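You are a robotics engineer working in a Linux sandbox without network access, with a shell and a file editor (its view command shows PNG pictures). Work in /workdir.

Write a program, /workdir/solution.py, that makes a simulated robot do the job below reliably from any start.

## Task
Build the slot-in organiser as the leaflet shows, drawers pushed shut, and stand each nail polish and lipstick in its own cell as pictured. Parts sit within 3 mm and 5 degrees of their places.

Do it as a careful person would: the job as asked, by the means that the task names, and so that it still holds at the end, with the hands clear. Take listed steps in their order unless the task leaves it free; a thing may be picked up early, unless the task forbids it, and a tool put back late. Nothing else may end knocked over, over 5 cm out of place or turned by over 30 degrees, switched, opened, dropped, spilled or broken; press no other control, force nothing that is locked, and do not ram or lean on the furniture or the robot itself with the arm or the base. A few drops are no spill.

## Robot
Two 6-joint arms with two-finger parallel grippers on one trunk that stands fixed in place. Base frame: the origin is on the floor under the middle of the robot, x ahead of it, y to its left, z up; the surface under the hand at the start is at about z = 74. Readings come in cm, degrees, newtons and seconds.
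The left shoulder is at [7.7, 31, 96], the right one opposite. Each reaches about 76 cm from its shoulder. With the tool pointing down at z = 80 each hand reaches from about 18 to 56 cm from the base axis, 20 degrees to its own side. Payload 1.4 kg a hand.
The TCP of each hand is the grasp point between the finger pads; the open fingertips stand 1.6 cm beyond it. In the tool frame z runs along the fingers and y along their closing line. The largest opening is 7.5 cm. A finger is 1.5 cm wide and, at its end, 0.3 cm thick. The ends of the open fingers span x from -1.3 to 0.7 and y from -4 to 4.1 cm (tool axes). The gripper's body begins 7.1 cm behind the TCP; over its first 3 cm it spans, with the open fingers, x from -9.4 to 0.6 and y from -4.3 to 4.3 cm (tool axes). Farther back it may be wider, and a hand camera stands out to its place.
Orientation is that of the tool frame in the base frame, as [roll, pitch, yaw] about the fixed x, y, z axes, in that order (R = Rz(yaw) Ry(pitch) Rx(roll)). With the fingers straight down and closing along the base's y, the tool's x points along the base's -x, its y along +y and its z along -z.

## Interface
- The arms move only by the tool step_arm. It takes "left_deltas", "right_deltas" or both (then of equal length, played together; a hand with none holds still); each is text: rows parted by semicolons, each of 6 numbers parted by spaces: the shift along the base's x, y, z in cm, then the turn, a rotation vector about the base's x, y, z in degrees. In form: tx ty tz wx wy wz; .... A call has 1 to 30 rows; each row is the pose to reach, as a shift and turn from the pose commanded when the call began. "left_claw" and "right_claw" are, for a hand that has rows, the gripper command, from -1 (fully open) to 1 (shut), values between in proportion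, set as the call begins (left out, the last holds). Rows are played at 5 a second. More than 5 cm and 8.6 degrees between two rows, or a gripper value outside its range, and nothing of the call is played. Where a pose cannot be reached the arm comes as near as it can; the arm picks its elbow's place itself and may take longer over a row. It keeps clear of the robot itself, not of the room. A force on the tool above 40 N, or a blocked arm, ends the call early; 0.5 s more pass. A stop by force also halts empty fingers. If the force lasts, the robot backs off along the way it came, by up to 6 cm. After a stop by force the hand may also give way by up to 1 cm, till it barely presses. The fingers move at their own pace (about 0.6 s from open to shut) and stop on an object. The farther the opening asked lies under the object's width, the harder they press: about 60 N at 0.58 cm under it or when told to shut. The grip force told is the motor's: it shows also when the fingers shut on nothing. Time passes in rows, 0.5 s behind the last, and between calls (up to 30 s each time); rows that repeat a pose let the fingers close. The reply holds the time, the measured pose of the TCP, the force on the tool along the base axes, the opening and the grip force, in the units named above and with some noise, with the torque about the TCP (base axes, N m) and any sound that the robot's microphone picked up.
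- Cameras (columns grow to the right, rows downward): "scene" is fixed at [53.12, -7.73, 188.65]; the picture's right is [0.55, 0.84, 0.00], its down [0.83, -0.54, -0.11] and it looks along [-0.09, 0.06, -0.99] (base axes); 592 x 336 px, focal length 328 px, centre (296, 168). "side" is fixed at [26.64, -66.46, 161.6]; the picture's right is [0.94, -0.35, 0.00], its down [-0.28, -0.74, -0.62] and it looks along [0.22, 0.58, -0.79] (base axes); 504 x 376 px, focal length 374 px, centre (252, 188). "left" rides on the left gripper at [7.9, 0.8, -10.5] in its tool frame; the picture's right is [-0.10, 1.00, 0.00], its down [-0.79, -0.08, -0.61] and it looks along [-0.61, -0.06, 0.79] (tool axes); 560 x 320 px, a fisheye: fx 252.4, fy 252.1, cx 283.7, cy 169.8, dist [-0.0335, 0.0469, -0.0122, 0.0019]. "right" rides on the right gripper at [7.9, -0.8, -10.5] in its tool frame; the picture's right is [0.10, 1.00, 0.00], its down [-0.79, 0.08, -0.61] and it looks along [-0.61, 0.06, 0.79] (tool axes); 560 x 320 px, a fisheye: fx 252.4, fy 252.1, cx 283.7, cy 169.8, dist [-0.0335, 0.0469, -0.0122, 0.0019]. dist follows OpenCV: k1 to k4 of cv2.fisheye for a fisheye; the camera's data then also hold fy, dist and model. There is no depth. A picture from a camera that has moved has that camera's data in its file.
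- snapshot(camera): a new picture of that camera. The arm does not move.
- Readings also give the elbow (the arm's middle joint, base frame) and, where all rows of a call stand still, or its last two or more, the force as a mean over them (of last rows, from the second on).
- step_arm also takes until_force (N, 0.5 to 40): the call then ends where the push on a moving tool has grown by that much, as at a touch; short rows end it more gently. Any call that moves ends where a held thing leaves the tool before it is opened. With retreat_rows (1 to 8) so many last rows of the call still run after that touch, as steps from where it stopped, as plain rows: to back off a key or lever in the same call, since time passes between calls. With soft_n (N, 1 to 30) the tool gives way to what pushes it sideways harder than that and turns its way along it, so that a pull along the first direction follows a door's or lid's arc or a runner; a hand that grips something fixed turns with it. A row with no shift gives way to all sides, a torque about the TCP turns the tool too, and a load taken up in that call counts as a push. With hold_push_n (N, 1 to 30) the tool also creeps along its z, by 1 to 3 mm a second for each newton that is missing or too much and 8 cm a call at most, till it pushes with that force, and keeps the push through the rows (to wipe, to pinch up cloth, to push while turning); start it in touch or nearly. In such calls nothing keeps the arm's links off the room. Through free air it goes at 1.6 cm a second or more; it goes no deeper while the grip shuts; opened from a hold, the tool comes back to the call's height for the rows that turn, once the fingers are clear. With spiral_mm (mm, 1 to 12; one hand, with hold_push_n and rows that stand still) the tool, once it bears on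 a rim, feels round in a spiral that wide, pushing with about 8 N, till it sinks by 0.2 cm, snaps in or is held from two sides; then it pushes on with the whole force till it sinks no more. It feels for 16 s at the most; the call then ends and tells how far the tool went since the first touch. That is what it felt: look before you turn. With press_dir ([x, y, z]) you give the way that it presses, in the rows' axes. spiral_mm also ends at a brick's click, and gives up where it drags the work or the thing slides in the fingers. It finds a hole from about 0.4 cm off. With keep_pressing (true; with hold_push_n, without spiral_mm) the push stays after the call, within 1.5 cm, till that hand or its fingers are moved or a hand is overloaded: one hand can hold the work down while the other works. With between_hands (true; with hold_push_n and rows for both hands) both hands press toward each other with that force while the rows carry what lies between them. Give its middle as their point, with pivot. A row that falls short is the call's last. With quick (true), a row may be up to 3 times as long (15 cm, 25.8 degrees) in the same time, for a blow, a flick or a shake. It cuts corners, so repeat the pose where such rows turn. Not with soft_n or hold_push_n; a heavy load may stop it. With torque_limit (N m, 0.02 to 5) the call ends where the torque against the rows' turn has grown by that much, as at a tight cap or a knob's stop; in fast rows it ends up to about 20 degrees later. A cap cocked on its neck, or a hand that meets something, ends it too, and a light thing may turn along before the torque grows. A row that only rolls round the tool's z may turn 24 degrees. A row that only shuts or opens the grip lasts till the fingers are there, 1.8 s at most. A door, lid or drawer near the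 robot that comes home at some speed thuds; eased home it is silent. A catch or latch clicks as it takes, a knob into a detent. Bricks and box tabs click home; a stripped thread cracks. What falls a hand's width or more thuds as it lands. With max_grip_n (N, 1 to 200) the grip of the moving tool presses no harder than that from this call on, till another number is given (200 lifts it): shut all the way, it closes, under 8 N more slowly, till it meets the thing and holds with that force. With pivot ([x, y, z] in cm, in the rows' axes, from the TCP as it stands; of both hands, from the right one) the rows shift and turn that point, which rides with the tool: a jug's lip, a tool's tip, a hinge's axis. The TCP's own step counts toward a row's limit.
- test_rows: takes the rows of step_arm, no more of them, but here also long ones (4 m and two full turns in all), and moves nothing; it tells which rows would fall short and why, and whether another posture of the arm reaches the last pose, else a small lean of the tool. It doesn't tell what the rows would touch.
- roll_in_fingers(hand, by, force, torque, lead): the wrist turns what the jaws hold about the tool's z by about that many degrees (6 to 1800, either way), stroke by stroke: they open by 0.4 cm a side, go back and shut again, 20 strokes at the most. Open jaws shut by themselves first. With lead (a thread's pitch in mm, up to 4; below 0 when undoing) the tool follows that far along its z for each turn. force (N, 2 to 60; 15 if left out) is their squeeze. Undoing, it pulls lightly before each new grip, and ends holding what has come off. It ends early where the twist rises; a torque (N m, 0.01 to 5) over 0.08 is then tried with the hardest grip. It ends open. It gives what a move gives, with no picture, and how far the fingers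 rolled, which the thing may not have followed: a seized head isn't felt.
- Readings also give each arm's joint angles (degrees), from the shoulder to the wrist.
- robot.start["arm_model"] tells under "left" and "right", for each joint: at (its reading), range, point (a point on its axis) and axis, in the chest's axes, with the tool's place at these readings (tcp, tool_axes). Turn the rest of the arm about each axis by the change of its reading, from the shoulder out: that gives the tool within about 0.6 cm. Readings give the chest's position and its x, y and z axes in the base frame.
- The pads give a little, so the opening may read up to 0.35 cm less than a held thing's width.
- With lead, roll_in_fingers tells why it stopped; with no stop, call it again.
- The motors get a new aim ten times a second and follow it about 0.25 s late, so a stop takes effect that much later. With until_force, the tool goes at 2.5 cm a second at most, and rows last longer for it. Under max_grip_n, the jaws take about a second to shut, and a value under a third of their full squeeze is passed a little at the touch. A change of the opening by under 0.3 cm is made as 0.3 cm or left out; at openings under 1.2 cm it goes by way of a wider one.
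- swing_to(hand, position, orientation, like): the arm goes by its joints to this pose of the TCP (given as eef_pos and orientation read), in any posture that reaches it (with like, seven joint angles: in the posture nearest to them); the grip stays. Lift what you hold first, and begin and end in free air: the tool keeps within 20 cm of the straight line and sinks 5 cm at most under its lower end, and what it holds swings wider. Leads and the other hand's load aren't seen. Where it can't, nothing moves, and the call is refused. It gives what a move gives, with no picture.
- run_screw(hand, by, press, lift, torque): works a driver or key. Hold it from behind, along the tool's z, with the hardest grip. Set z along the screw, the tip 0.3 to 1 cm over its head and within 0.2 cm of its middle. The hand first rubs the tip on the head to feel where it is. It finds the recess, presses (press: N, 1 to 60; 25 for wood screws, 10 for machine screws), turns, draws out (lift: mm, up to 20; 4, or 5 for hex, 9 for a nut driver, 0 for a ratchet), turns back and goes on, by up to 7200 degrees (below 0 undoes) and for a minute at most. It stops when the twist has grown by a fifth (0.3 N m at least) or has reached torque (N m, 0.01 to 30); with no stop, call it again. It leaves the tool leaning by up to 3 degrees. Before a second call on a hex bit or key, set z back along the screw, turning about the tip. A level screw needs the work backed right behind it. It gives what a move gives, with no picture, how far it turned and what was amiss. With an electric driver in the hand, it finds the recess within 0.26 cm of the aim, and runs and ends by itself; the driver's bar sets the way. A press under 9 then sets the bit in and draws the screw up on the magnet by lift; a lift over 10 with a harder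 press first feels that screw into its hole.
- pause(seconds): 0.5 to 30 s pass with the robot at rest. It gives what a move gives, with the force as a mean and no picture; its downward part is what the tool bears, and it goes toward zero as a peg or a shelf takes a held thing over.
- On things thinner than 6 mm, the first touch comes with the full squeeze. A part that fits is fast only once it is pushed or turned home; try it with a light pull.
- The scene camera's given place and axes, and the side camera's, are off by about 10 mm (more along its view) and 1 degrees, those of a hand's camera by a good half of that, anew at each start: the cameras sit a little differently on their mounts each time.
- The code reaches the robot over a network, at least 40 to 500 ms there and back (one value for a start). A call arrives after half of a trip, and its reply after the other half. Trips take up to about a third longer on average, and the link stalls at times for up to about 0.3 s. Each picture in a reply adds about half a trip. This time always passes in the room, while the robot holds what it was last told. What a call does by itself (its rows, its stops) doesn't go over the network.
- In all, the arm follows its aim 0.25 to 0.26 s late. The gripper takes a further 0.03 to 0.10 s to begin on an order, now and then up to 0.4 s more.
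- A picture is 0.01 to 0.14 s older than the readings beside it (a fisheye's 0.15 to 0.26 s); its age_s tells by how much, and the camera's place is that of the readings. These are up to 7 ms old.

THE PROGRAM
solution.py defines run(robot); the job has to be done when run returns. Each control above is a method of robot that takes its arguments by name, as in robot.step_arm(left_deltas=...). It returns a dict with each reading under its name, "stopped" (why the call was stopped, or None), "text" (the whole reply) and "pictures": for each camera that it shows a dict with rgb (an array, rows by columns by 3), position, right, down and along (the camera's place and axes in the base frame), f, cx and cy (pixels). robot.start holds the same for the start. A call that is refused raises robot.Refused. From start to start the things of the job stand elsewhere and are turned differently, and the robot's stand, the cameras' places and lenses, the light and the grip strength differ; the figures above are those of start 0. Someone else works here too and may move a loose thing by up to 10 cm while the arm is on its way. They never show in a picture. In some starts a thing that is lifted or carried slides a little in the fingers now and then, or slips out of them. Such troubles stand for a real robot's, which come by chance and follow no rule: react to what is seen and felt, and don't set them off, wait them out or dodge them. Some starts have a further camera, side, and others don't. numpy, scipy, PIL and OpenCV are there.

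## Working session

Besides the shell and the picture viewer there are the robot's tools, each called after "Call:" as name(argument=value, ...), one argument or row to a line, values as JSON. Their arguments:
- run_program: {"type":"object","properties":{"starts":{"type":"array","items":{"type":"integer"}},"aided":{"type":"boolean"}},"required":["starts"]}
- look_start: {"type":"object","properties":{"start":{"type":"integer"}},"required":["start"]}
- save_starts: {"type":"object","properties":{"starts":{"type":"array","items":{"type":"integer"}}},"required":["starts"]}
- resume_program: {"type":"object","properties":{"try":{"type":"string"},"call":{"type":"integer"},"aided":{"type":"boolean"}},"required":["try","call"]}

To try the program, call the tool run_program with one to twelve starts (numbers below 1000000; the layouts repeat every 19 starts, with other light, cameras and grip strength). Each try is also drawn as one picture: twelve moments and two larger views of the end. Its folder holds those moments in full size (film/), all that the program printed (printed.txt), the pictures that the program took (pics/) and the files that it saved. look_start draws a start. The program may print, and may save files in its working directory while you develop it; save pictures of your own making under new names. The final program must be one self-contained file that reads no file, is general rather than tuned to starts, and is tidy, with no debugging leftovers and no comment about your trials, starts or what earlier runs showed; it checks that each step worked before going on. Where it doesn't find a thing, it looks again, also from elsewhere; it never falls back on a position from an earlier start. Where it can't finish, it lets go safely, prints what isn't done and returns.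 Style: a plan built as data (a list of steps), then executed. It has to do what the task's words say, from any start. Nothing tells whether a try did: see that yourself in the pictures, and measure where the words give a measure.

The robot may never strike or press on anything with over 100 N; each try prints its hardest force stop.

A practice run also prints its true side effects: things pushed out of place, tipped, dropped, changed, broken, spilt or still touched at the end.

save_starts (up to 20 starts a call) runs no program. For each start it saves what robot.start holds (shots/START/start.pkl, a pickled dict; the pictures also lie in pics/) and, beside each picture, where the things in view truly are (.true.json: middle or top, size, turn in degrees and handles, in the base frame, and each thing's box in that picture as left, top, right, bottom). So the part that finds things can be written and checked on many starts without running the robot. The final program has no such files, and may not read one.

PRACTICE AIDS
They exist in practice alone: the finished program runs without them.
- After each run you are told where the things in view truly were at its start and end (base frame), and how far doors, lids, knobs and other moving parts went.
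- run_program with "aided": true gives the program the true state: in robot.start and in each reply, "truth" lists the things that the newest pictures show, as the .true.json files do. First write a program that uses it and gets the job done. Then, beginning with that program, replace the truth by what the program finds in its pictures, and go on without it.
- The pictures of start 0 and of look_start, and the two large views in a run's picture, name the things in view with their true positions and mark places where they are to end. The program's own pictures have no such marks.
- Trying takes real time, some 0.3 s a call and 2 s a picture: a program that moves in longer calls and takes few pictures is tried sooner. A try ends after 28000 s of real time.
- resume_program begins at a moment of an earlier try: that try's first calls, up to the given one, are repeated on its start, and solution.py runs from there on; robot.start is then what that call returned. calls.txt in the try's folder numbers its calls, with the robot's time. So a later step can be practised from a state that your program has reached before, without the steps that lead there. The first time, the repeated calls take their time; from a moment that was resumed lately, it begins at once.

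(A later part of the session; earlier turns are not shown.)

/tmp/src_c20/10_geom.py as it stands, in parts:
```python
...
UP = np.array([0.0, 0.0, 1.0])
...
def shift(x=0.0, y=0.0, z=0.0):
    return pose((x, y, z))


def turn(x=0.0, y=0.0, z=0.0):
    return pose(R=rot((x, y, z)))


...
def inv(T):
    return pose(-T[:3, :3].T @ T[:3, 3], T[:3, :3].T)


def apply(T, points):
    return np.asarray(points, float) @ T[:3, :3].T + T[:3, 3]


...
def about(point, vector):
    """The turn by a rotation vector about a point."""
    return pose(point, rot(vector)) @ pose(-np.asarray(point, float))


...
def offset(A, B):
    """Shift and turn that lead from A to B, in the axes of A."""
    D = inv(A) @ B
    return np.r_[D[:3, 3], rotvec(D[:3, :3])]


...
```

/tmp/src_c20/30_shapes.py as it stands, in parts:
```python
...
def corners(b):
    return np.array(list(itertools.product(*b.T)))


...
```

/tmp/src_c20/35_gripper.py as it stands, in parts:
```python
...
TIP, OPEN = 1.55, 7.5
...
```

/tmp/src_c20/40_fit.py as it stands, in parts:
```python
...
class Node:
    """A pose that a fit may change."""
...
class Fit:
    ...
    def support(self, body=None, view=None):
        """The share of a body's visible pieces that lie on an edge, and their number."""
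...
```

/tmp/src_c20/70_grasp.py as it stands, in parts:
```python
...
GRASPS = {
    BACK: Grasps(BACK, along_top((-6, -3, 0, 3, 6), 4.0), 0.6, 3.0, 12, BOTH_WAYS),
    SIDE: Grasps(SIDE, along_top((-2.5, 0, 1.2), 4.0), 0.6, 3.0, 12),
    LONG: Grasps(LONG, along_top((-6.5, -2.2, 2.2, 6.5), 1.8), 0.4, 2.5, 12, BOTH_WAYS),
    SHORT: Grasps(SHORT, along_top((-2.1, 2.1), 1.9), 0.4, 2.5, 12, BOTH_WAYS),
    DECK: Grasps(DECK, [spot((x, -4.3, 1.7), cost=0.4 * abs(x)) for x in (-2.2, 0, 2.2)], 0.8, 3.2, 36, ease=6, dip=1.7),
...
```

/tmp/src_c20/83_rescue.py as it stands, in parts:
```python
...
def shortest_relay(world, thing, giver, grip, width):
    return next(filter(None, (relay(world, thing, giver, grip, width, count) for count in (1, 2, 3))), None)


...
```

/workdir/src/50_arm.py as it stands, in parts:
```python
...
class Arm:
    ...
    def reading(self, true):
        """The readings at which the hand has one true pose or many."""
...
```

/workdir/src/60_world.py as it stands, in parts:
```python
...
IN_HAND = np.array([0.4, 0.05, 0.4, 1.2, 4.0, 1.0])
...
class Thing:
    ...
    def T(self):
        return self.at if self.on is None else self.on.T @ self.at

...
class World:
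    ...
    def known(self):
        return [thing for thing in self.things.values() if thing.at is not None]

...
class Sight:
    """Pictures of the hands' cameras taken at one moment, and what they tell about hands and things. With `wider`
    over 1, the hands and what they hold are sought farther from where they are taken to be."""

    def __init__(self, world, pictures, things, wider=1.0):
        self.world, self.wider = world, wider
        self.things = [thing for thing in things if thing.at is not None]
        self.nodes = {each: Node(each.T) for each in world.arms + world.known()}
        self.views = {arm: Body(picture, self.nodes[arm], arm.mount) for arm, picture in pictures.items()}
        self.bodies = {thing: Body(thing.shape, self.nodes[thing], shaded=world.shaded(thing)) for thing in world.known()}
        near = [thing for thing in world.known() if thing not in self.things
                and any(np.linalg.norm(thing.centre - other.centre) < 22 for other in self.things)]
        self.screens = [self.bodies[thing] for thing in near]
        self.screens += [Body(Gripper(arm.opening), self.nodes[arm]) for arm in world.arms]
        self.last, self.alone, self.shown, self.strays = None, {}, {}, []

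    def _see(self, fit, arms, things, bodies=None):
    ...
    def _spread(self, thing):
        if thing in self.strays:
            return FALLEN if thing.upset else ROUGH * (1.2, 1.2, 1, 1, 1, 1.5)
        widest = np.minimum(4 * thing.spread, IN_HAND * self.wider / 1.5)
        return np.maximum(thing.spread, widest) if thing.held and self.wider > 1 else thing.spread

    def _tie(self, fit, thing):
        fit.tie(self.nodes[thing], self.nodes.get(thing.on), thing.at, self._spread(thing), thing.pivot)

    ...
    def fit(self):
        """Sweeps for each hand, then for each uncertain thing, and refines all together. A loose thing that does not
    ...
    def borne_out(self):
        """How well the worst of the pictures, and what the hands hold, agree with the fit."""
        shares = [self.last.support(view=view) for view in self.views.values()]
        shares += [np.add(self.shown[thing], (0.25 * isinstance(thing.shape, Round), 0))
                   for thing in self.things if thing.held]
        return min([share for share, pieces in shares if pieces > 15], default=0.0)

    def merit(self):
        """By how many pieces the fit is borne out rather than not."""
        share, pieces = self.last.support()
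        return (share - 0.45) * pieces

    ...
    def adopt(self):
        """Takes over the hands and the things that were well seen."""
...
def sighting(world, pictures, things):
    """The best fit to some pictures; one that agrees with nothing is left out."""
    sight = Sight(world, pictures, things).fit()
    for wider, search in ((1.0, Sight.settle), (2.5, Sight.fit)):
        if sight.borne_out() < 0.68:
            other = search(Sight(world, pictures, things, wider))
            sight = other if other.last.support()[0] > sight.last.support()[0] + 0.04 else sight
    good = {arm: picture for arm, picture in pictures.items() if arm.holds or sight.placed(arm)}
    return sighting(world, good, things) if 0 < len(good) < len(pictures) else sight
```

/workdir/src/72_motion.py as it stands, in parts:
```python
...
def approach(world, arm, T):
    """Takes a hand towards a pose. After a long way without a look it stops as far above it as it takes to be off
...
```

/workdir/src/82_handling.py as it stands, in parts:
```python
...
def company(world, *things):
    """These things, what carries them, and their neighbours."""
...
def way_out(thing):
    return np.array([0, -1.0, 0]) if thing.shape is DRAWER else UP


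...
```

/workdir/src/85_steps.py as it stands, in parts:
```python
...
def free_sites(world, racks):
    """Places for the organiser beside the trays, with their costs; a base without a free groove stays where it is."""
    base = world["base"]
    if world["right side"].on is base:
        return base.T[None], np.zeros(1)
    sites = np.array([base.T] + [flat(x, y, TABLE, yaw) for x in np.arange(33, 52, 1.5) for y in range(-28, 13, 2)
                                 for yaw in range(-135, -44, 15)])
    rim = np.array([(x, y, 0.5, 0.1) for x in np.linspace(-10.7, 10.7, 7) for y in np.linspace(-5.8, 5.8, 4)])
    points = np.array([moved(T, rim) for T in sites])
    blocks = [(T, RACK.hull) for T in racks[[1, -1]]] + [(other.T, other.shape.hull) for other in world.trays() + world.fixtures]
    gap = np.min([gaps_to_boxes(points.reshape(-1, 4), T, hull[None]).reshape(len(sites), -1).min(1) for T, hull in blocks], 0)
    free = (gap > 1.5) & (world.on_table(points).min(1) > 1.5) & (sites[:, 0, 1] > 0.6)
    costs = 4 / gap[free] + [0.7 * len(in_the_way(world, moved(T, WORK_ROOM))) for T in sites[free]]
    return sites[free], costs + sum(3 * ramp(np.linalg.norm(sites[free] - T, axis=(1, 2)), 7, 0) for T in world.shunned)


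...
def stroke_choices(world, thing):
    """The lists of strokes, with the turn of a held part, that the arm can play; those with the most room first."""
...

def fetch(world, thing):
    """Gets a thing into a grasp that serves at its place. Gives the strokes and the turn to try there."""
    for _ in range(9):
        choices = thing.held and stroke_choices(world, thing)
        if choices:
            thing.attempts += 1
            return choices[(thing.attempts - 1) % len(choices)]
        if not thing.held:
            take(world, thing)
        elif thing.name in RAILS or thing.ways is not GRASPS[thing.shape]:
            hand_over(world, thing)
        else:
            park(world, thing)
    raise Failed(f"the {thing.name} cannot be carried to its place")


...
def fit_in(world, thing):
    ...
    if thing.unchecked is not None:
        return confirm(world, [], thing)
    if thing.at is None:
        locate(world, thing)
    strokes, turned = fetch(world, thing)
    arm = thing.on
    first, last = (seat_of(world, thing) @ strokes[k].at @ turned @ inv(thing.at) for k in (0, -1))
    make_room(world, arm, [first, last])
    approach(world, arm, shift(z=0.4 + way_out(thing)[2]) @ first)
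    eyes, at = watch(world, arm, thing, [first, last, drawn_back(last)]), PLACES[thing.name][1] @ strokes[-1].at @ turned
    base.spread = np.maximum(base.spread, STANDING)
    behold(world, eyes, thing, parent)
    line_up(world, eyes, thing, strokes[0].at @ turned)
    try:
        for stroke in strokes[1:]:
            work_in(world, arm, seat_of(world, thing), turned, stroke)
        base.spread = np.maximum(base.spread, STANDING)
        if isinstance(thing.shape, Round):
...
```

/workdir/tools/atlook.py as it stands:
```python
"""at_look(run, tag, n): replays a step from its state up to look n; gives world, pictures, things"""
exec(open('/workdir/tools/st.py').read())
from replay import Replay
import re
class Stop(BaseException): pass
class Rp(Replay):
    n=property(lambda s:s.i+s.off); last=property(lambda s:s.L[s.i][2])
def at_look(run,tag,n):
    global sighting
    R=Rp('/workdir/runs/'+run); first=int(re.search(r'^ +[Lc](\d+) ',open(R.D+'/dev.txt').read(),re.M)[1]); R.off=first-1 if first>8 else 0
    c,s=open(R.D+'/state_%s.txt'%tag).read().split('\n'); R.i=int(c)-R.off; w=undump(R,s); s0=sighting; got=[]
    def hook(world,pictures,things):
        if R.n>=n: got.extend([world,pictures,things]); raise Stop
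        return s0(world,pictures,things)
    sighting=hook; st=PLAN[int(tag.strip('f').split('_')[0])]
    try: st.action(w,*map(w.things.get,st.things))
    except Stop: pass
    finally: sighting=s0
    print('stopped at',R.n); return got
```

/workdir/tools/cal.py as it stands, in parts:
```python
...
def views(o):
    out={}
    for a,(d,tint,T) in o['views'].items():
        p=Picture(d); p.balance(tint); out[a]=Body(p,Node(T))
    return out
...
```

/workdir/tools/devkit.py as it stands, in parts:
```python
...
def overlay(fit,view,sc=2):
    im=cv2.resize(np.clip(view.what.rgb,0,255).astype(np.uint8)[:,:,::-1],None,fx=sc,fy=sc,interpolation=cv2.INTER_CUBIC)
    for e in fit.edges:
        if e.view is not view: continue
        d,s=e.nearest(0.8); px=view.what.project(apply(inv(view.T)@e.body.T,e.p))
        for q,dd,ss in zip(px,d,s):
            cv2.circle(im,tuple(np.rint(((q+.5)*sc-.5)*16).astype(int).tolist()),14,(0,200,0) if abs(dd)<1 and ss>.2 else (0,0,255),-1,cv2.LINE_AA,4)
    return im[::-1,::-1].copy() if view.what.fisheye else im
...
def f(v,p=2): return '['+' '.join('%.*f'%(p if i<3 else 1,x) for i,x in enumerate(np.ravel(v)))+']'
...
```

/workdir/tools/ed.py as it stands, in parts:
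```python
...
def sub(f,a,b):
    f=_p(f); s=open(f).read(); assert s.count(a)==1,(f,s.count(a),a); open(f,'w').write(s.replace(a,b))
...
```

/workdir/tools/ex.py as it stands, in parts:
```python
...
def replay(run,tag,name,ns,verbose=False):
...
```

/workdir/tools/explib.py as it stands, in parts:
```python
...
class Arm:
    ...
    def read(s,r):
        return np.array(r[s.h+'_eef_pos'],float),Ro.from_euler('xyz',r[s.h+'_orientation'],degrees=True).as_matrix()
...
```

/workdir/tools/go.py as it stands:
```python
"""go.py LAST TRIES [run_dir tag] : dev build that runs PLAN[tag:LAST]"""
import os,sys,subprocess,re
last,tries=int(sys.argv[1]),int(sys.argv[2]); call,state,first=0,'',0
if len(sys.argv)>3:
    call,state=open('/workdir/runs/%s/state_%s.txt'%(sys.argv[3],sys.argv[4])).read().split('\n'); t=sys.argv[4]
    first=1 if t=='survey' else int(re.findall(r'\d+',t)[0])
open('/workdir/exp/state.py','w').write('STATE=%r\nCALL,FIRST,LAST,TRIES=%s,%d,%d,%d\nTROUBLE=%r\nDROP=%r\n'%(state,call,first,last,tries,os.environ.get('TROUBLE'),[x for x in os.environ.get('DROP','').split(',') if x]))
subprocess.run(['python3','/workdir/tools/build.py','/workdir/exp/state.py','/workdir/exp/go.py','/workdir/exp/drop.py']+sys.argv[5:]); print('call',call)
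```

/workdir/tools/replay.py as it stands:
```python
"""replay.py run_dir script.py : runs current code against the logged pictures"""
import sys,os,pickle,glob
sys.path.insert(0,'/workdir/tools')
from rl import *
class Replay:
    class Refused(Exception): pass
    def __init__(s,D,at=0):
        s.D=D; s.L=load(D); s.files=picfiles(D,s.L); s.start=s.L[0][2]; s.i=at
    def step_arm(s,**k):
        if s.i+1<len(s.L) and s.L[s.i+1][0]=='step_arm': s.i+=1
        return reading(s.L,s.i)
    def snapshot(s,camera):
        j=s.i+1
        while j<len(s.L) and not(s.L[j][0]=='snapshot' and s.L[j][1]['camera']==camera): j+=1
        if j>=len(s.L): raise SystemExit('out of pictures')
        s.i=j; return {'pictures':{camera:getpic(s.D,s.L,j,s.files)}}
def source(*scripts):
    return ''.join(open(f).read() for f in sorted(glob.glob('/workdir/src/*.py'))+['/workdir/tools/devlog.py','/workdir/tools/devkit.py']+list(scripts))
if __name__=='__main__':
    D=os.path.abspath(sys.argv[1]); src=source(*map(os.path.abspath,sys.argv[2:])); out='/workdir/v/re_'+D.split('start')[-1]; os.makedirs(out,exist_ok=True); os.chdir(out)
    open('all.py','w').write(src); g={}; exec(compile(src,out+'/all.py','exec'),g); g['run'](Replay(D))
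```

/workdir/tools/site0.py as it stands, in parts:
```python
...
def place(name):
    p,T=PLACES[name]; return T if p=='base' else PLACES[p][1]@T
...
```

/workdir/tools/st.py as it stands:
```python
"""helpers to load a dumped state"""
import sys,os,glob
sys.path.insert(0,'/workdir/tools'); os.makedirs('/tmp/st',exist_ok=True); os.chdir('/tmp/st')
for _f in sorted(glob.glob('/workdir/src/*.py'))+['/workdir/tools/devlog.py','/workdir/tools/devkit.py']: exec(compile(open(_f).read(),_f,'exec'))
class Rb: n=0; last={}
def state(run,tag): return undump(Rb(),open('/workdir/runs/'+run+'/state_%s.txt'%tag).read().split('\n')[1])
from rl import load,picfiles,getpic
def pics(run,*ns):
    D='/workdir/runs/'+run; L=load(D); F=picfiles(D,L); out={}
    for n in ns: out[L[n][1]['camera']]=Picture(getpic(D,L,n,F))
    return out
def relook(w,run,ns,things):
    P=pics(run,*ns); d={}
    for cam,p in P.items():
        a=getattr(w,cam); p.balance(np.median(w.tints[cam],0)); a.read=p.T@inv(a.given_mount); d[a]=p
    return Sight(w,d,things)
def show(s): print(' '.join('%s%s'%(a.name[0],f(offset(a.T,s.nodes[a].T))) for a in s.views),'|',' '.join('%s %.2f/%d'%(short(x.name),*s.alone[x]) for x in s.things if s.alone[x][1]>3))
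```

```bash
cd /workdir && cat > /tmp/t1.py <<'E'
exec(open('/workdir/tools/atlook.py').read())
import time
for tag,n in (('f6_2',163),('f6_3',168),('f6_7',185)):
    try:
        w,P,things=at_look('053_start131',tag,n)
    except Exception as e:
        print(tag,'err',repr(e)); continue
    if not w: continue
    th=w['right side']; at=th.at.copy(); print(tag,list(a.name for a in P),[t.name for t in things])
    for ang in (0,-12,12,-24,24,36):
        t0=time.time()
        th.at=at@th.pivot@turn(y=ang)@inv(th.pivot); th.spread=1.5*IN_HAND
        s=Sight(w,P,things,2.5).fit()
        print(ang, f(offset(s.nodes[th.on].T@at@th.pivot, s.nodes[th].T@th.pivot)), '%.2f/%d'%s.alone[th], 'merit %.1f'%s.merit(), '%.1fs'%(time.time()-t0))
E
python3 /tmp/t1.py 2>&1 | tail -40
```

```text
f6_2 err AttributeError("'Rp' object has no attribute 'swing_to'")
f6_3 err AttributeError("'Rp' object has no attribute 'swing_to'")
f6_7 err AttributeError("'Rp' object has no attribute 'swing_to'")
```

```bash
cd /workdir && cat tools/replay.py; cat tools/devkit.py; cat exp/go.py
```

```text
"""replay.py run_dir script.py : runs current code against the logged pictures"""
import sys,os,pickle,glob
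sys.path.insert(0,'/workdir/tools')
from rl import *
class Replay:
    class Refused(Exception): pass
    def __init__(s,D,at=0):
        s.D=D; s.L=load(D); s.files=picfiles(D,s.L); s.start=s.L[0][2]; s.i=at
    def step_arm(s,**k):
        if s.i+1<len(s.L) and s.L[s.i+1][0]=='step_arm': s.i+=1
        return reading(s.L,s.i)
    def snapshot(s,camera):
        j=s.i+1
        while j<len(s.L) and not(s.L[j][0]=='snapshot' and s.L[j][1]['camera']==camera): j+=1
        if j>=len(s.L): raise SystemExit('out of pictures')
        s.i=j; return {'pictures':{camera:getpic(s.D,s.L,j,s.files)}}
def source(*scripts):
    return ''.join(open(f).read() for f in sorted(glob.glob('/workdir/src/*.py'))+['/workdir/tools/devlog.py','/workdir/tools/devkit.py']+list(scripts))
if __name__=='__main__':
    D=os.path.abspath(sys.argv[1]); src=source(*map(os.path.abspath,sys.argv[2:])); out='/workdir/v/re_'+D.split('start')[-1]; os.makedirs(out,exist_ok=True); os.chdir(out)
    open('all.py','w').write(src); g={}; exec(compile(src,out+'/all.py','exec'),g); g['run'](Replay(D))

np.set_printoptions(precision=2,suppress=True,linewidth=190)
import time as _time, base64 as _b64, zlib as _zlib
_log=open('dev.txt','w')
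def dev(*a):
    print(*a,file=_log,flush=True)
def overlay(fit,view,sc=2):
    im=cv2.resize(np.clip(view.what.rgb,0,255).astype(np.uint8)[:,:,::-1],None,fx=sc,fy=sc,interpolation=cv2.INTER_CUBIC)
    for e in fit.edges:
        if e.view is not view: continue
        d,s=e.nearest(0.8); px=view.what.project(apply(inv(view.T)@e.body.T,e.p))
        for q,dd,ss in zip(px,d,s):
            cv2.circle(im,tuple(np.rint(((q+.5)*sc-.5)*16).astype(int).tolist()),14,(0,200,0) if abs(dd)<1 and ss>.2 else (0,0,255),-1,cv2.LINE_AA,4)
    return im[::-1,::-1].copy() if view.what.fisheye else im
def short(n): return ''.join(x[:3] for x in n.split())
def f(v,p=2): return '['+' '.join('%.*f'%(p if i<3 else 1,x) for i,x in enumerate(np.ravel(v)))+']'
_fit0=Sight.fit
def _fit(self):
    t=_time.process_time(); _fit0(self); t=_time.process_time()-t; n=self.world.robot.n
    try:
        cv2.imwrite('L%04d%s.jpg'%(n,'w'*(self.wider>1)),np.vstack([overlay(self.last,v) for v in self.views.values()]),[1,85])
    except Exception as e: dev('overlay',e)
    dev('  L%d%s %.1fs'%(n,'w'*(self.wider>1),t),' '.join('%s%s'%(a.name[0],f(offset(a.T,self.nodes[a].T))) for a in self.views),'|',' '.join('%s %.2f/%d'%(short(x.name),*self.alone[x]) for x in self.things if self.alone[x][1]>3),
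        *[' grip'+f(offset(x.at,inv(self.nodes[x.on].T)@self.nodes[x].T)) for x in self.things if isinstance(x.on,Arm)])
    tr=truth_list(self.world.robot.last); out=[]
    for x in self.things[:2]:
        c=apply(self.nodes[x].T,x.middle); key=x.name.split()[-1].replace('side','side panel') if 'back' not in x.name else 'back'
        cand=[t for t in tr if key in t['name'] and 'centre' in t]
        if cand:
            t=min(cand,key=lambda t:np.linalg.norm(c-t['centre'])); T=self.nodes[x].T
            out.append('%s err%s yaw %.1f/%.0f tilt %.1f/%s'%(short(x.name),f(c-t['centre']),yaw_of(T),t.get('yaw',0),tilt_of(T),t.get('tilt')))
    if out: dev('     truth',' '.join(out))
    return self
Sight.fit=_fit
_work0=work_in
def work_in(world,arm,seat,turned,stroke):
    x=arm.holds
    try: _work0(world,arm,seat,turned,stroke)
    finally:
        P=inv(seat)@x.T@inv(turned); dev('   stroke spot',f(apply(P,stroke.spot)-stroke.spot),'want',f(apply(stroke.at,stroke.spot)-stroke.spot),'rot',f(rotvec(P[:3,:3]),1),'want',f(rotvec(stroke.at[:3,:3]),1))
def truth_list(r):
    t=r.get('truth',[]); return t['things'] if isinstance(t,dict) else t
_send0=World._send
def _send(self,a,rows,claw):
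    try: _send0(self,a,rows,claw)
    finally:
        r=self.robot.last
        extra=[l[:110] for l in r['text'].split('\n') if l and not l.startswith(('time_s','left_','right_','chest','left joints','right joints'))]
        dev('    c%d t%.0f %s n%d at%s off%s F%s w%.2f/%.0f'%(self.robot.n,r['time_s'],a.name[0],len(rows),f(a.read[:3,3],1),f(np.r_[a.read[:3,3]-a.aim[:3,3],rotvec(a.read[:3,:3]@a.aim[:3,:3].T)]),f(a.force,0),a.opening,a.squeeze),*extra)
World._send=_send
_find0=Search.find
def _find(self,thing,*a,**k):
    r=_find0(self,thing,*a,**k); dev('  find',thing.name,r and '%.2f %s yaw %.0f tilt %.0f'%(r[0],f(r[1][:3,3],1),yaw_of(r[1]),tilt_of(r[1]))); return r
Search.find=_find
_facing0=Search.facing
def _facing(self,thing,T):
    r=_facing0(self,thing,T); dev('  facing',thing.name,'%.0f %.2f'%(yaw_of(T),r)); return r
Search.facing=_facing
def dump(w):
    nm=lambda x:x and x.name
    d=dict(things={x.name:{k:(nm(v) if k=='on' else v) for k,v in x.__dict__.items() if k not in('shape','balls','weight','middle','ways')}|{'wi':([GRASPS.get(x.shape)]+RESCUES.get(x.shape,[])).index(x.ways)} for x in w.things.values()},
       arms={a.name:{k:(nm(v) if k=='holds' else v) for k,v in a.__dict__.items() if k!='lens'} for a in w.arms},
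       fx=[(x.shape.boxes,x.at) for x in w.fixtures],rest={k:v for k,v in w.__dict__.items() if k not in('robot','left','right','arms','things','fixtures','lost')},lost=[x.name for x in w.lost])
    return _b64.b64encode(_zlib.compress(_pickle.dumps(d))).decode()
WALL=66.
def undump(robot,s):
    d=_pickle.loads(_zlib.decompress(_b64.b64decode(s))); w=World.__new__(World); w.robot=robot; w.shunned=[]; w.__dict__.update(d['rest'])
    w.things={n:Thing(n,sh) for n,sh in SHAPES.items()}; w.left,w.right=w.arms=[Arm.__new__(Arm),Arm.__new__(Arm)]
    by={**w.things,'left':w.left,'right':w.right,None:None}
    for n,v in d['things'].items():
        x=w.things[n]; x.__dict__.update(v,on=by[v['on']]); x.ways=([GRASPS.get(x.shape)]+RESCUES.get(x.shape,[]))[v.get('wi',0)]
    for n,v in d['arms'].items(): by[n].__dict__.update(v,holds=by[v['holds']]); by[n].__dict__.setdefault('wall',WALL if n=='left' else WALL-160)
    for a in w.arms:
        if 'error' in a.__dict__: a.looks,a.errors,a.adrift=a.seen_at[None],a.__dict__.pop('error')[None],False
    w.lost=[w.things[n] for n in d.get('lost',[])]
    w.fixtures=[]
    for h,T in d['fx']: w.fixtures.append(Thing('fixture',Solid('white',list(np.reshape(h,(-1,2,3))),spacing=9))); w.fixtures[-1].put(None,T,np.zeros(6))
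    return w
def mark(w,tag):
    open('state_%s.txt'%tag,'w').write('%d\n%s'%(w.robot.n,dump(w))); dev('== %s call %d cpu %.0f'%(tag,w.robot.n,_time.process_time()))

_misfit0=misfit
def misfit(thing,T):
    r=_misfit0(thing,T); dev('   misfit %.2f'%r,f(offset(T,thing.T))); return r
_learn0=Arm.learn
def _learn(self,true,cov):
    far=apart(self.seen_at,self.read); e=self.error(self.read); _learn0(self,true,cov)
    print(self.name[0],*np.r_[far,self.solve(self.read)[0],self.errors[-1],self.errors[-1]-e].round(2),file=_errs,flush=True)
Arm.learn=_learn; _errs=open('errs.txt','w')
_take0,_ho0,_draw0,_exam0,_seize0=take_up,hand_over,draw_out,examine,seize
def told(x,w):
    out='%s c%s yaw %.0f tilt %.0f'%(short(x.name),f(x.centre,1),yaw_of(x.T),tilt_of(x.T)); key=x.name.split()[-1] if 'back' not in x.name else 'back'
    cand=[t for t in truth_list(w.robot.last) if key in t['name'] and 'centre' in t]
    if cand:
        t=min(cand,key=lambda t:np.linalg.norm(x.centre-t['centre'])); z=apply(x.T,corners(x.shape.hull))[:,2]
        out+=' err%s true yaw %s tilt %s z %.1f-%.1f/%s'%(f(x.centre-t['centre'],1),t.get('yaw'),t.get('tilt'),z.min(),z.max(),t.get('foot_top_z'))
    return out
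def examine(w,x):
    r=_exam0(w,x); dev('  EXAMINED',r,told(x,w)); return r
def draw_out(w,x): dev('  DRAW_OUT'); return _draw0(w,x)
def hand_over(w,x): dev('  HAND_OVER'); return _ho0(w,x)
def seize(w,x,h):
    dev('  SEIZE',h.arm.name,'ways %d cost %.1f'%(([GRASPS[x.shape]]+RESCUES[x.shape]).index(h.ways),h.cost),f(h.ways.spots[h.index][:3,3],1),'tool tilt %.0f'%(180-tilt_of(x.T@h.take@h.ways.taken[h.index,h.slant]))); return _seize0(w,x,h)
_judged0=Hunt.judged
def _judged(self,T):
    m,U=_judged0(self,T); dev('     judged %.2f'%m,'c',f(apply(U,self.thing.middle),1),'tilt %.0f'%tilt_of(U)); return m,U
Hunt.judged=_judged

_regroup0=regroup
def regroup(w,step,trouble,count=1):
    import traceback
    if not isinstance(trouble,Failed): print('BUG',''.join(traceback.format_exception(type(trouble),trouble,trouble.__traceback__))[-500:])
    str(trouble)=='dropped' or print('F',NOW[0],'c%d'%w.robot.n,str(trouble)[:60]); dev('FAILED',trouble); mark(w,'f%d_%d'%(NOW[0],NOW[2])); NOW[2]+=1
    dev('##',NOW[0],NOW[1].action.__name__,*NOW[1].things,NOW[2])
    return _regroup0(w,step,trouble,count)
NOW=[0,None,0]
def run(robot):
    global ATTEMPTS
    robot=Logged(robot); ATTEMPTS=TRIES; e=None
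    if STATE: robot.n=CALL; w=undump(robot,STATE)
    else: w=World(robot)
    if TROUBLE: e=Lost(w[TROUBLE]) if TROUBLE in w.things else Failed(TROUBLE)
    steps=list(enumerate(PLAN))[FIRST:LAST]
    while steps:
        k,s=steps.pop(0)
        NOW[:]=k,s,0; dev('##',k,s.action.__name__,*s.things,0)
        e=carry_out(w,s,e)
        if e:
            print('GAVE UP',k,e); dev('FAILED',e); mark(w,'end')
            if s.failing==STOP: return
            if s.failing==DEFER and LAST>90: steps.insert(-1,(k,s._replace(failing=SKIP)))
        else: mark(w,str(k+1))
    print('done to',LAST)
```

```bash
cd /workdir && python3 - <<'E'
p='tools/replay.py'; s=open(p).read()
s=s.replace("    def snapshot(s,camera):","""    def swing_to(s,**k):
        if s.i+1<len(s.L) and s.L[s.i+1][0]=='swing_to': s.i+=1
        return reading(s.L,s.i)
    def snapshot(s,camera):""")
open(p,'w').write(s)
E
cat > /tmp/t1.py <<'E'
exec(open('/workdir/tools/atlook.py').read())
import time
run='053_start131'
for tag,ns in (('f6_3',(162,163)),('f6_4',(167,168)),('end',(184,185))):
    w=state(run,tag); th=w['right side']; at=th.at.copy(); things=company(w,th,w['base'])
    s=relook(w,run,ns,things); P={a:v.what for a,v in s.views.items()}
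    print(tag,[t.name for t in things])
    for ang in (0,-12,12,-24,24,36):
        t0=time.time()
        th.at=at@th.pivot@turn(y=ang)@inv(th.pivot); th.spread=1.5*IN_HAND
        s=Sight(w,P,things,2.5).fit()
        print(ang, f(offset(s.nodes[th.on].T@at@th.pivot, s.nodes[th].T@th.pivot)), '%.2f/%d'%s.alone[th], 'merit %.1f'%s.merit(), '%.1fs'%(time.time()-t0))
E
python3 /tmp/t1.py 2>&1 | tail -40
```

```text
f6_3 ['right side', 'base', 'back panel', 'left side', 'rack', 'pink lipstick', 'right divider', 'long divider']
0 [-0.12 -0.00 -0.68 -0.1 7.4 -0.3] 0.47/96 merit 164.9 0.5s
-12 [-0.31 -0.01 0.60 0.2 -10.6 -0.1] 0.33/98 merit 146.2 0.4s
12 [0.04 0.01 -2.18 0.1 21.3 0.0] 0.86/83 merit 203.9 0.4s
-24 [-0.22 -0.01 -0.12 -0.0 -22.6 -0.3] 0.28/88 merit 144.0 0.4s
24 [0.02 0.00 -2.14 0.1 21.5 -0.1] 0.84/87 merit 202.3 0.4s
36 [0.02 -0.00 -2.13 0.1 21.7 -0.1] 0.84/87 merit 201.5 0.4s
f6_4 ['right side', 'base', 'back panel', 'left side', 'rack', 'pink lipstick', 'right divider', 'long divider']
0 [-0.02 0.00 -0.74 -0.2 8.2 -0.4] 0.49/92 merit 188.6 0.4s
-12 [0.17 0.00 0.09 0.2 -6.8 -0.0] 0.39/96 merit 177.6 0.4s
12 [0.08 0.00 -2.23 0.2 21.2 0.1] 0.84/84 merit 217.6 0.4s
-24 [-0.37 0.01 -0.70 -0.1 -21.9 -0.0] 0.27/95 merit 165.7 0.4s
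24 [0.06 0.00 -2.20 0.2 21.4 0.1] 0.86/84 merit 219.4 0.4s
36 [0.05 0.00 -2.17 0.2 21.8 0.0] 0.85/84 merit 219.4 0.4s
end ['right side', 'base', 'back panel', 'left side', 'rack', 'pink lipstick', 'right divider', 'long divider']
0 [-0.83 0.06 -1.44 1.2 4.5 -1.5] 0.50/99 merit 201.5 0.4s
-12 [-0.99 0.06 -0.59 1.9 -13.7 0.4] 0.36/92 merit 179.0 0.4s
12 [-0.09 0.07 -1.99 2.3 20.5 0.1] 0.85/81 merit 232.7 0.4s
-24 [-1.17 0.06 -0.75 0.3 -23.4 -1.0] 0.35/92 merit 175.6 0.4s
24 [-0.08 0.06 -1.96 2.4 21.9 0.1] 0.87/79 merit 234.9 0.4s
36 [-0.16 0.05 -1.78 0.8 23.1 -1.6] 0.76/87 merit 226.0 0.4s
```

```bash
cd /workdir && cat >> /tmp/t1.py <<'E'
w=state(run,'f6_3'); th=w['right side']; at=th.at.copy(); things=company(w,th,w['base'])
s=relook(w,run,(162,163),things); P={a:v.what for a,v in s.views.items()}
th.at=at@th.pivot@turn(y=24)@inv(th.pivot); th.spread=1.5*IN_HAND
s=Sight(w,P,things,2.5).fit()
cv2.imwrite('/tmp/o.png',np.vstack([overlay(s.last,v) for v in s.views.values()]))
print(th.shape.hull, th.pivot, apply(inv(s.nodes[th].T), apply(s.nodes[th.on].T, TIP*UP)), apply(inv(at),TIP*UP))
E
python3 /tmp/t1.py 2>&1 | tail -8; sed -n 1,174p src/83_rescue.py
```

```text
-24 [-1.17 0.06 -0.75 0.3 -23.4 -1.0] 0.35/92 merit 175.6 0.5s
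24 [-0.08 0.06 -1.96 2.4 21.9 0.1] 0.87/79 merit 234.9 0.5s
36 [-0.16 0.05 -1.78 0.8 23.1 -1.6] 0.76/87 merit 226.0 0.5s
[[-4.9 -0.3  0. ]
 [ 4.9  0.3  6. ]] [[ 1.   0.   0.  -2.5]
 [ 0.   1.   0.   0. ]
 [ 0.   0.   1.   4. ]
 [ 0.   0.   0.   1. ]] [-3.29  0.01  5.81] [-2.55  0.01  3.83]


# ----------------------------------------------------------------------------------------------
# Taking up what has fallen
# ----------------------------------------------------------------------------------------------

MEETINGS = np.vstack([shift(x, y, z) @ AIMS for x in (35, 43) for y in range(-20, 21, 8) for z in (87, 93, 100)])


def hand_at(T, hold):
    """Balls round the hand as it comes to take a thing that stands at T."""
    grip = T @ hold.take @ hold.ways.taken[hold.index, hold.slant]
    return np.vstack([moved(grip @ shift(z=-back), hand_balls(hold.ways.opening)) for back in (0, 3, 6)])


def awkward(world, thing):
    """Whether a thing has fallen, or stands where it can only be taken as if it had."""
    small = world.small()
    return thing.upset or (thing in small and not choose(world, thing, thing.T, LIFTED, small)
                           and bool(rescues(world, thing, thing.T, small)))


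def promising(world, thing, holds):
    """The first of some holds from which a thing can be passed on to a grasp that serves at its place, or else the first."""
    return next((hold for hold in holds[:8] if hold.ways is GRASPS[thing.shape]
                 or shortest_relay(world, thing, hold.arm, hold.ways.held[hold.index], hold.ways.width)), holds[0])


def take_up(world, thing):
    """Takes up a thing that lies in any way. What hinders that is moved first, or else the thing is drawn out."""
    for _ in range(4):
        holds = rescues(world, thing, thing.T)
        if holds:
            return pick(world, thing, promising(world, thing, holds))
        holds = rescues(world, thing, thing.T, world.small())
        if holds:
            clear(world, hand_at(thing.T, holds[0]), but=[thing])
        else:
            draw_out(world, thing)
    raise Failed(f"the {thing.name} cannot be taken up")


def slides(world, thing):
    """Free ways to slide a thing along and across itself, with one corner at most: the shifts at their steps."""
    along = unit(thing.T[:3, 2 if isinstance(thing.shape, Round) else 0] * (1, 1, 0))
    strides, but = 2.5 * np.array([along, np.cross(UP, along)]), [thing] + world.small()
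    least = min(0.0, world.room(thing.T[None], thing.balls, but)[0]) - 0.25

    def onwards(way, stride):
        for _ in range(9):
            way = way + [way[-1] + stride]
            T = pose(way[-1]) @ thing.T
            if world.room(T[None], thing.balls, but)[0] < least or world.on_table(apply(T, thing.middle)) < 6:
                return
            yield way

    for first, second in (strides, strides[::-1]):
        for way in [*onwards([np.zeros(3)], first), *onwards([np.zeros(3)], -first)]:
            yield from [way, *onwards(way, second), *onwards(way, -second)]


def draw_out(world, thing):
    """Presses the shut fingertips on a thing that lies and slides it to where it can be taken up."""
    top = pose(thing.centre + np.ptp(thing.shape.hull, axis=0).min() / 2 * UP)
    tips = np.array([grasp(top @ shift(z=0.65 * math.sin(lean * RAD)), yaw, side * lean)
                     for yaw in range(0, 360, 30) for lean in (0, 15, 30, 45) for side in (-1, 1)])
    plans = []
    for way in sorted(slides(world, thing), key=len):
        if len(plans) > 12:
            break
        holds = rescues(world, thing, pose(way[-1]) @ thing.T, world.small())
        poses = np.array([pose(at) @ tips for at in way])
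        for arm in world.arms if holds else ():
            costs = crowding(world, strain(arm, poses, 2), shift(z=0.5) @ poses, 0.0, [thing] + world.small()).max(0)
            costs += 4 * (1 + tips[:, 2, 2]) + shyness(thing, inv(thing.T) @ tips)
            if np.isfinite(costs.min()):
                plans.append((holds[0].cost + costs.min() + 0.6 * len(way), arm, tips[costs.argmin()], way))
    if not plans:
        raise Failed(f"the {thing.name} lies out of reach")
    _, arm, T, way = min(plans, key=lambda plan: plan[0])
    swept = np.vstack([moved(T, hand_balls(0.0)), moved(thing.T, thing.balls)])
    clear(world, np.vstack([moved(pose(at), swept) for at in way]), but=[thing])
    at, sinking = inv(thing.T) @ T, min(1.0, top[2, 3] - TABLE - 0.5)
    approach(world, arm, shift(z=5) @ T)
    behold(world, [arm], thing)
    world.grip(arm, 0)
    hover(world, arm, thing, inv(thing.T) @ shift(z=1.5) @ thing.T @ at, at)
    T = thing.T @ at
    world.move(arm, [T], 0.4, push=-4.5 * UP, spot=TIP * UP)
    thing.missed.append(at)
    world.lost.append(thing)
    for k in range(1, len(way)):
        world.move(arm, [pose(way[k] - sinking * k / len(way) * UP) @ T], 0.7, rest=0,
                   push=way[k] - way[k - 1] - 4.5 * UP, spot=TIP * UP)
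    world.relax(arm)
    thing.put(None, pose((arm.T - T)[:3, 3]) @ thing.T, FALLEN)
    world.move(arm, [arm.within_reach(shift(z=4) @ arm.T)])
    locate(world, thing)
    world.lost.remove(thing)


def padded(opening):
    """Balls round a hand with half of the room that the robot keeps between its hands."""
    balls = hand_balls(opening)
    return np.c_[balls[:, :3], balls[:, 3] + np.where(balls[:, 3] > 1.5, 2.75, 1.0)]


def handovers(world, thing, giver, grip, width, final):
    """Ways for the other hand to take over a thing from a grip, the best first; final ones serve at the thing's place,
    or let it be stood on the table."""
    taker, standard, seat, holds = world.other(giver), GRASPS[thing.shape], seat_of(world, thing), []
    first = moved(grip, padded(width + 0.6))
    for ways in [standard] + RESCUES[thing.shape] * (not final):
        grips, second = ways.turns[:, None] @ ways.held, padded(ways.opening)
        second = np.vstack([second, second - (0, 0, 4, 0)])
        gaps = np.array([[gaps_to_balls(moved(T, second), first).min() for T in row] for row in grips])
        take, give = np.full(gaps.shape + ways.slant_costs.shape[1:], np.inf), np.zeros(gaps.shape)
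        take[..., take.shape[2] // 2] = np.where(gaps > -0.6, 3 * ramp(gaps, 1.5, -0.6) + shyness(thing, grips), np.inf)
        if final:
            give = crowding(world, giving(taker, ways, seat, courses(thing.shape)), seat @ grips, ways.width + 1.2, [thing])
            give = np.minimum(give, np.inf if thing.name in RAILS else 12)
        holds += few_cheapest(taker, ways, take, give, 3 + 2 * final)
    return ranked(holds)


def meeting(world, thing, giver, grip, hold):
    """The pose at which a hand offers a thing in some grip to the other, or None."""
    taker, places = hold.arm, MEETINGS @ inv(hold.take @ hold.ways.held[hold.index])
    costs = sum(strain(arm, poses @ shift(z=-back), margin=1.5) for back in (0, 7)
                for arm, poses in ((giver, places @ grip), (taker, MEETINGS)))
    over_base = ramp(np.linalg.norm(MEETINGS[:, :2, 3] - world["base"].centre[:2], axis=1), 16, 8)
    costs += 0.08 * MEETINGS[:, 2, 3] + 2 * over_base + np.random.default_rng(thing.losses).uniform(0, 0.5, len(costs))
    for k in np.argsort(costs)[:min(600, np.isfinite(costs).sum())]:
        a = np.vstack([giver.balls(places[k] @ grip, OPEN / 2), moved(places[k], thing.balls)])
        b = np.vstack([taker.balls(MEETINGS[k] @ shift(z=-back), OPEN) for back in (0, 7)])
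        links = min(gaps_to_balls(a[a[:, 3] > 4], b).min(), gaps_to_balls(b[b[:, 3] > 4], a).min())
        if links > 9.5 and world.gaps(np.vstack([a, b])).min() > CLEARANCE:
            return places[k] @ grip
    return None


def relay(world, thing, giver, grip, width, count):
    """The first of so many handovers that end in a final grasp: the new hold and the pose of the offer, or None."""
    for hold in handovers(world, thing, giver, grip, width, count == 1):
        offer, then = meeting(world, thing, giver, grip, hold), hold.ways.held[hold.index]
        if offer is not None and (count == 1 or relay(world, thing, hold.arm, then, hold.ways.width, count - 1)):
            return hold, offer
    return None


def shortest_relay(world, thing, giver, grip, width):
    return next(filter(None, (relay(world, thing, giver, grip, width, count) for count in (1, 2, 3))), None)


def hand_over(world, thing):
    """Passes a held thing to the other hand; where that leads nowhere, lays it down."""
    giver, width = thing.on, thing.ways.width
    plan = shortest_relay(world, thing, giver, inv(thing.at), width)
    if not plan:
        return park(world, thing)
    hold, offer = plan
    travel(world, giver, offer)
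    thing.spread = PINCHED
    behold(world, [giver], thing)
    thing.spread = ALOFT
    world.grip(hold.arm, OPEN)
    try:
        seize(world, thing, hold)
    except Lost:
        thing.missed.append(hold.take @ hold.ways.held[hold.index])
        raise
    giver.holds = None
    world.grip(giver, width + 1.2)
    world.move(giver, [giver.T @ shift(z=-7)], 0.8)
```

View /tmp/o.png

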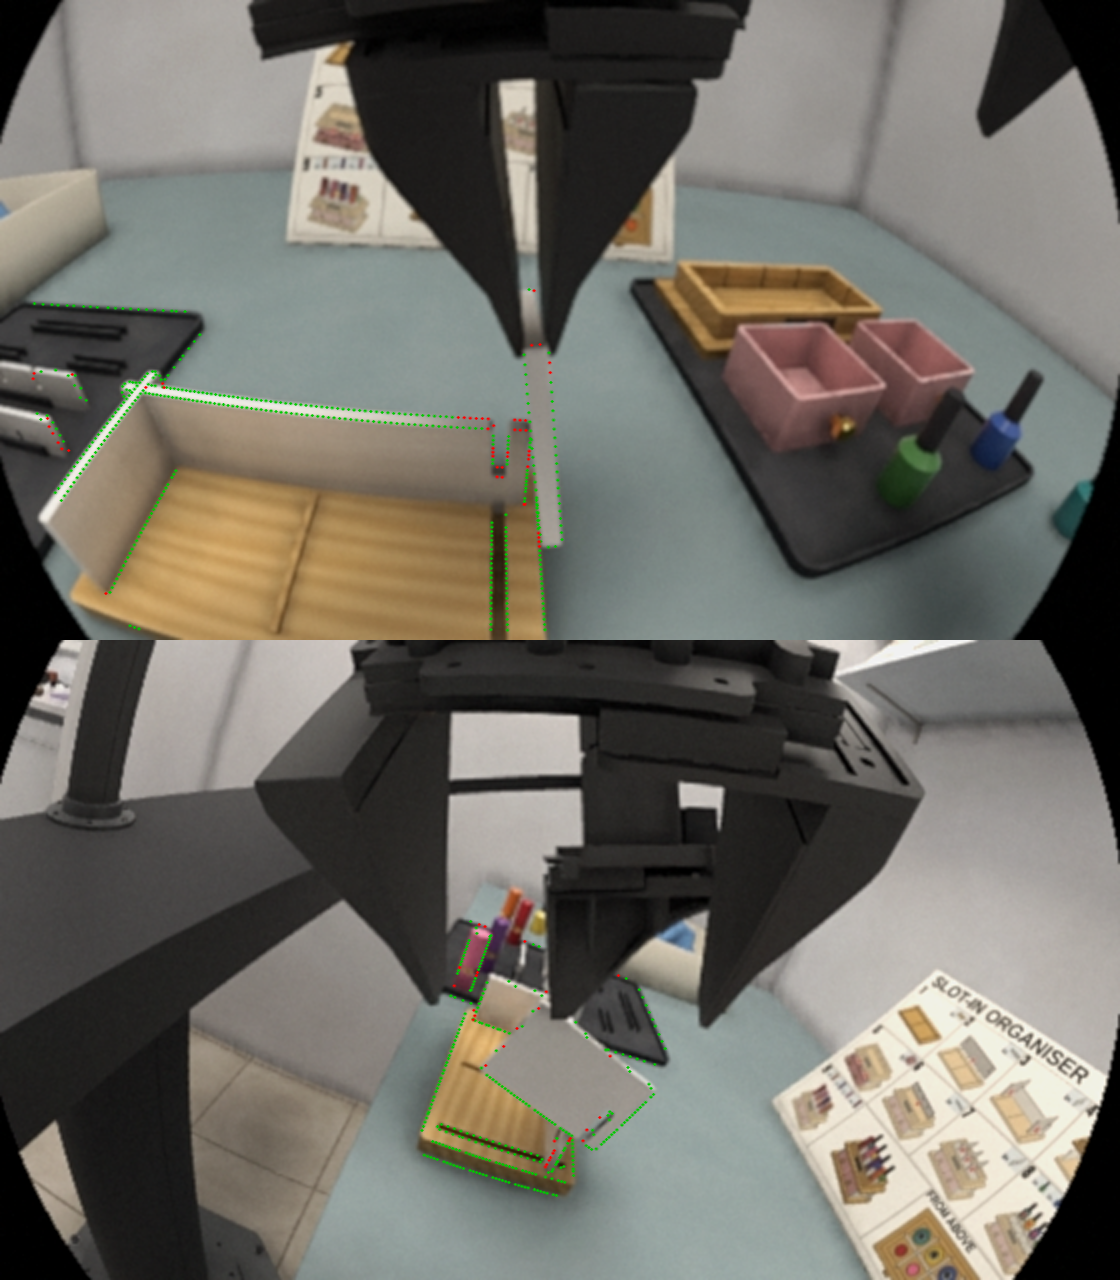

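```bash
cd /workdir && rm -rf /tmp/src_c21 && cp -r src /tmp/src_c21 && grep -n "def about" -A6 src/10_geom.py && cat > /tmp/e.py <<'E'
exec(open('/workdir/tools/ed.py').read())
sub('60_world','''    over 1, the hands and what they hold are sought farther from where they are taken to be."""

    def __init__(self, world, pictures, things, wider=1.0):
        self.world, self.wider = world, wider
        self.things = [thing for thing in things if thing.at is not None]
        self.nodes = {each: Node(each.T) for each in world.arms + world.known()}
''','''    over 1, the hands and what they hold are sought farther from where they are taken to be; with a swing, held things
    are taken to have turned between the fingers by so many degrees."""

    def __init__(self, world, pictures, things, wider=1.0, swing=0.0):
        self.world, self.wider = world, wider
        self.things = [thing for thing in things if thing.at is not None]
        self.swings = {thing: about(thing.pivot[:3, 3], swing * thing.held * thing.pivot[:3, 1]) for thing in world.known()}
        self.nodes = {each: Node(each.T @ self.swings.get(each, np.eye(4))) for each in world.arms + world.known()}
''')
sub('60_world','''self.nodes.get(thing.on), thing.at, self._spread(thing), thing.pivot)''','''self.nodes.get(thing.on), thing.at @ self.swings[thing], self._spread(thing), thing.pivot)''')
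sub('60_world','''        """How well the worst of the pictures, and what the hands hold, agree with the fit."""
        shares = [self.last.support(view=view) for view in self.views.values()]
        shares += [np.add(self.shown[thing], (0.25 * isinstance(thing.shape, Round), 0))
                   for thing in self.things if thing.held]
        return min([share for share, pieces in shares if pieces > 15], default=0.0)
''','''        """How well the worst of the pictures, and what the hands hold, agree with the fit."""
        shares = [self.last.support(view=view) for view in self.views.values()]
        return min([share for share, pieces in shares if pieces > 15] + self.held_shares(), default=0.0)

    def held_shares(self):
        return [self.shown[thing][0] + 0.25 * isinstance(thing.shape, Round)
                for thing in self.things if thing.held and self.shown[thing][1] > 15]
''')
sub('60_world','''    good = {arm: picture for arm''','''    for swing in (-14, 14, -28, 28) * (len(pictures) > 1):
        if min(sight.held_shares(), default=1.0) < 0.68:
            other = Sight(world, pictures, things, 2.5, swing).fit()
            clearer = min(other.held_shares(), default=0.0) > min(sight.held_shares()) + 0.2
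            sight = other if clearer and other.merit() > sight.merit() else sight
    good = {arm: picture for arm''')
sub('85_steps','''    approach(world, arm, shift(z=0.4 + way_out(thing)[2]) @ first)
''','''    approach(world, arm, shift(z=0.4 + way_out(thing)[2] + 3 * (thing.attempts > 1)) @ first)
''')
sub('85_steps','''def fetch(world, thing):
    """Gets a thing into a grasp that serves at its place. Gives the strokes and the turn to try there."""
    for _ in range(9):
        choices = thing.held and stroke_choices(world, thing)
''','''def dangling(thing):
    """Whether a held part has slid so far that only its very edge is between the fingers."""
    top = (corners(thing.shape.hull) @ thing.pivot[:3, 2]).max()
    return isinstance(thing.shape, Solid) and top - apply(inv(thing.at), TIP * UP) @ thing.pivot[:3, 2] < 0.5


def fetch(world, thing):
    """Gets a thing into a grasp that serves at its place. Gives the strokes and the turn to try there."""
    for _ in range(9):
        choices = thing.held and not dangling(thing) and stroke_choices(world, thing)
''')
E
python3 /tmp/e.py && cat > /tmp/t2.py <<'E'
exec(open('/workdir/tools/atlook.py').read())
for sh,g in GRASPS.items():
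    if isinstance(sh,Solid): print(sh.material, np.ptp(sh.hull,axis=0), 'depth', sh.hull[1,2]-g.spots[:,2,3].max())
run='053_start131'
for tag,ns in (('f6_3',(162,163)),('f6_4',(167,168)),('end',(184,185))):
    w=state(run,tag); th=w['right side']; at=th.at.copy(); things=company(w,th,w['base'])
    s=relook(w,run,ns,things); P={a:v.what for a,v in s.views.items()}
    s=sighting(w,P,things); show(s); s.adopt(); print(f(offset(at@th.pivot,th.at@th.pivot)),dangling(th), bool(stroke_choices(w,th)), shortest_relay(w,th,th.on,inv(th.at),0.6) is not None)
E
python3 /tmp/t2.py
```

```text
77:def about(point, vector):
78-    """The turn by a rotation vector about a point."""
79-    return pose(point, rot(vector)) @ pose(-np.asarray(point, float))
80-
81-
82-def rotated(covariance, R):
83-    both = np.kron(np.eye(2), R)
white [20.2  0.6  6. ] depth 2.0
white [9.8 0.6 6. ] depth 2.0
white [17.7  0.4  3. ] depth 1.2
white [8.3 0.4 3. ] depth 1.1
wood [21.4 11.6  3.4] depth 1.7
rose [8.2 9.8 4.4] depth 1.2500000000000004
wood [21.4 11.6  2. ] depth 0.7821880537037496
dark [26.  32.   1.3] depth 0.8
l[-0.05 -0.03 0.07 -0.2 0.2 0.0] r[-0.03 -0.03 -0.35 0.2 0.2 -0.1] | rigsid 0.85/83 bas 0.97/145 bacpan 0.81/125 lefsid 0.93/49 rac 0.94/28 pinlip 0.87/18 rigdiv 0.50/7 londiv 0.73/5
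[0.03 0.00 -2.16 0.1 21.4 0.0] True True True
l[-0.01 -0.03 0.04 -0.1 0.1 0.0] r[0.06 -0.00 -0.04 -0.0 -0.1 -0.1] | rigsid 0.85/84 bas 0.97/168 bacpan 0.85/129 lefsid 0.87/57 rac 1.00/26 pinlip 0.82/20 rigdiv 0.66/6 londiv 0.57/5
[0.07 0.00 -2.22 0.2 21.2 0.1] True True True
l[-0.07 -0.07 0.08 -0.3 0.1 -0.1] r[-0.01 -0.01 -0.05 -0.0 0.0 -0.0] | rigsid 0.73/87 bas 0.95/189 bacpan 0.86/129 lefsid 0.81/71 rac 0.95/32 pinlip 0.85/18 rigdiv 0.67/9 londiv 0.70/7
[-0.18 0.05 -1.83 0.8 20.7 -1.7] True True True
```

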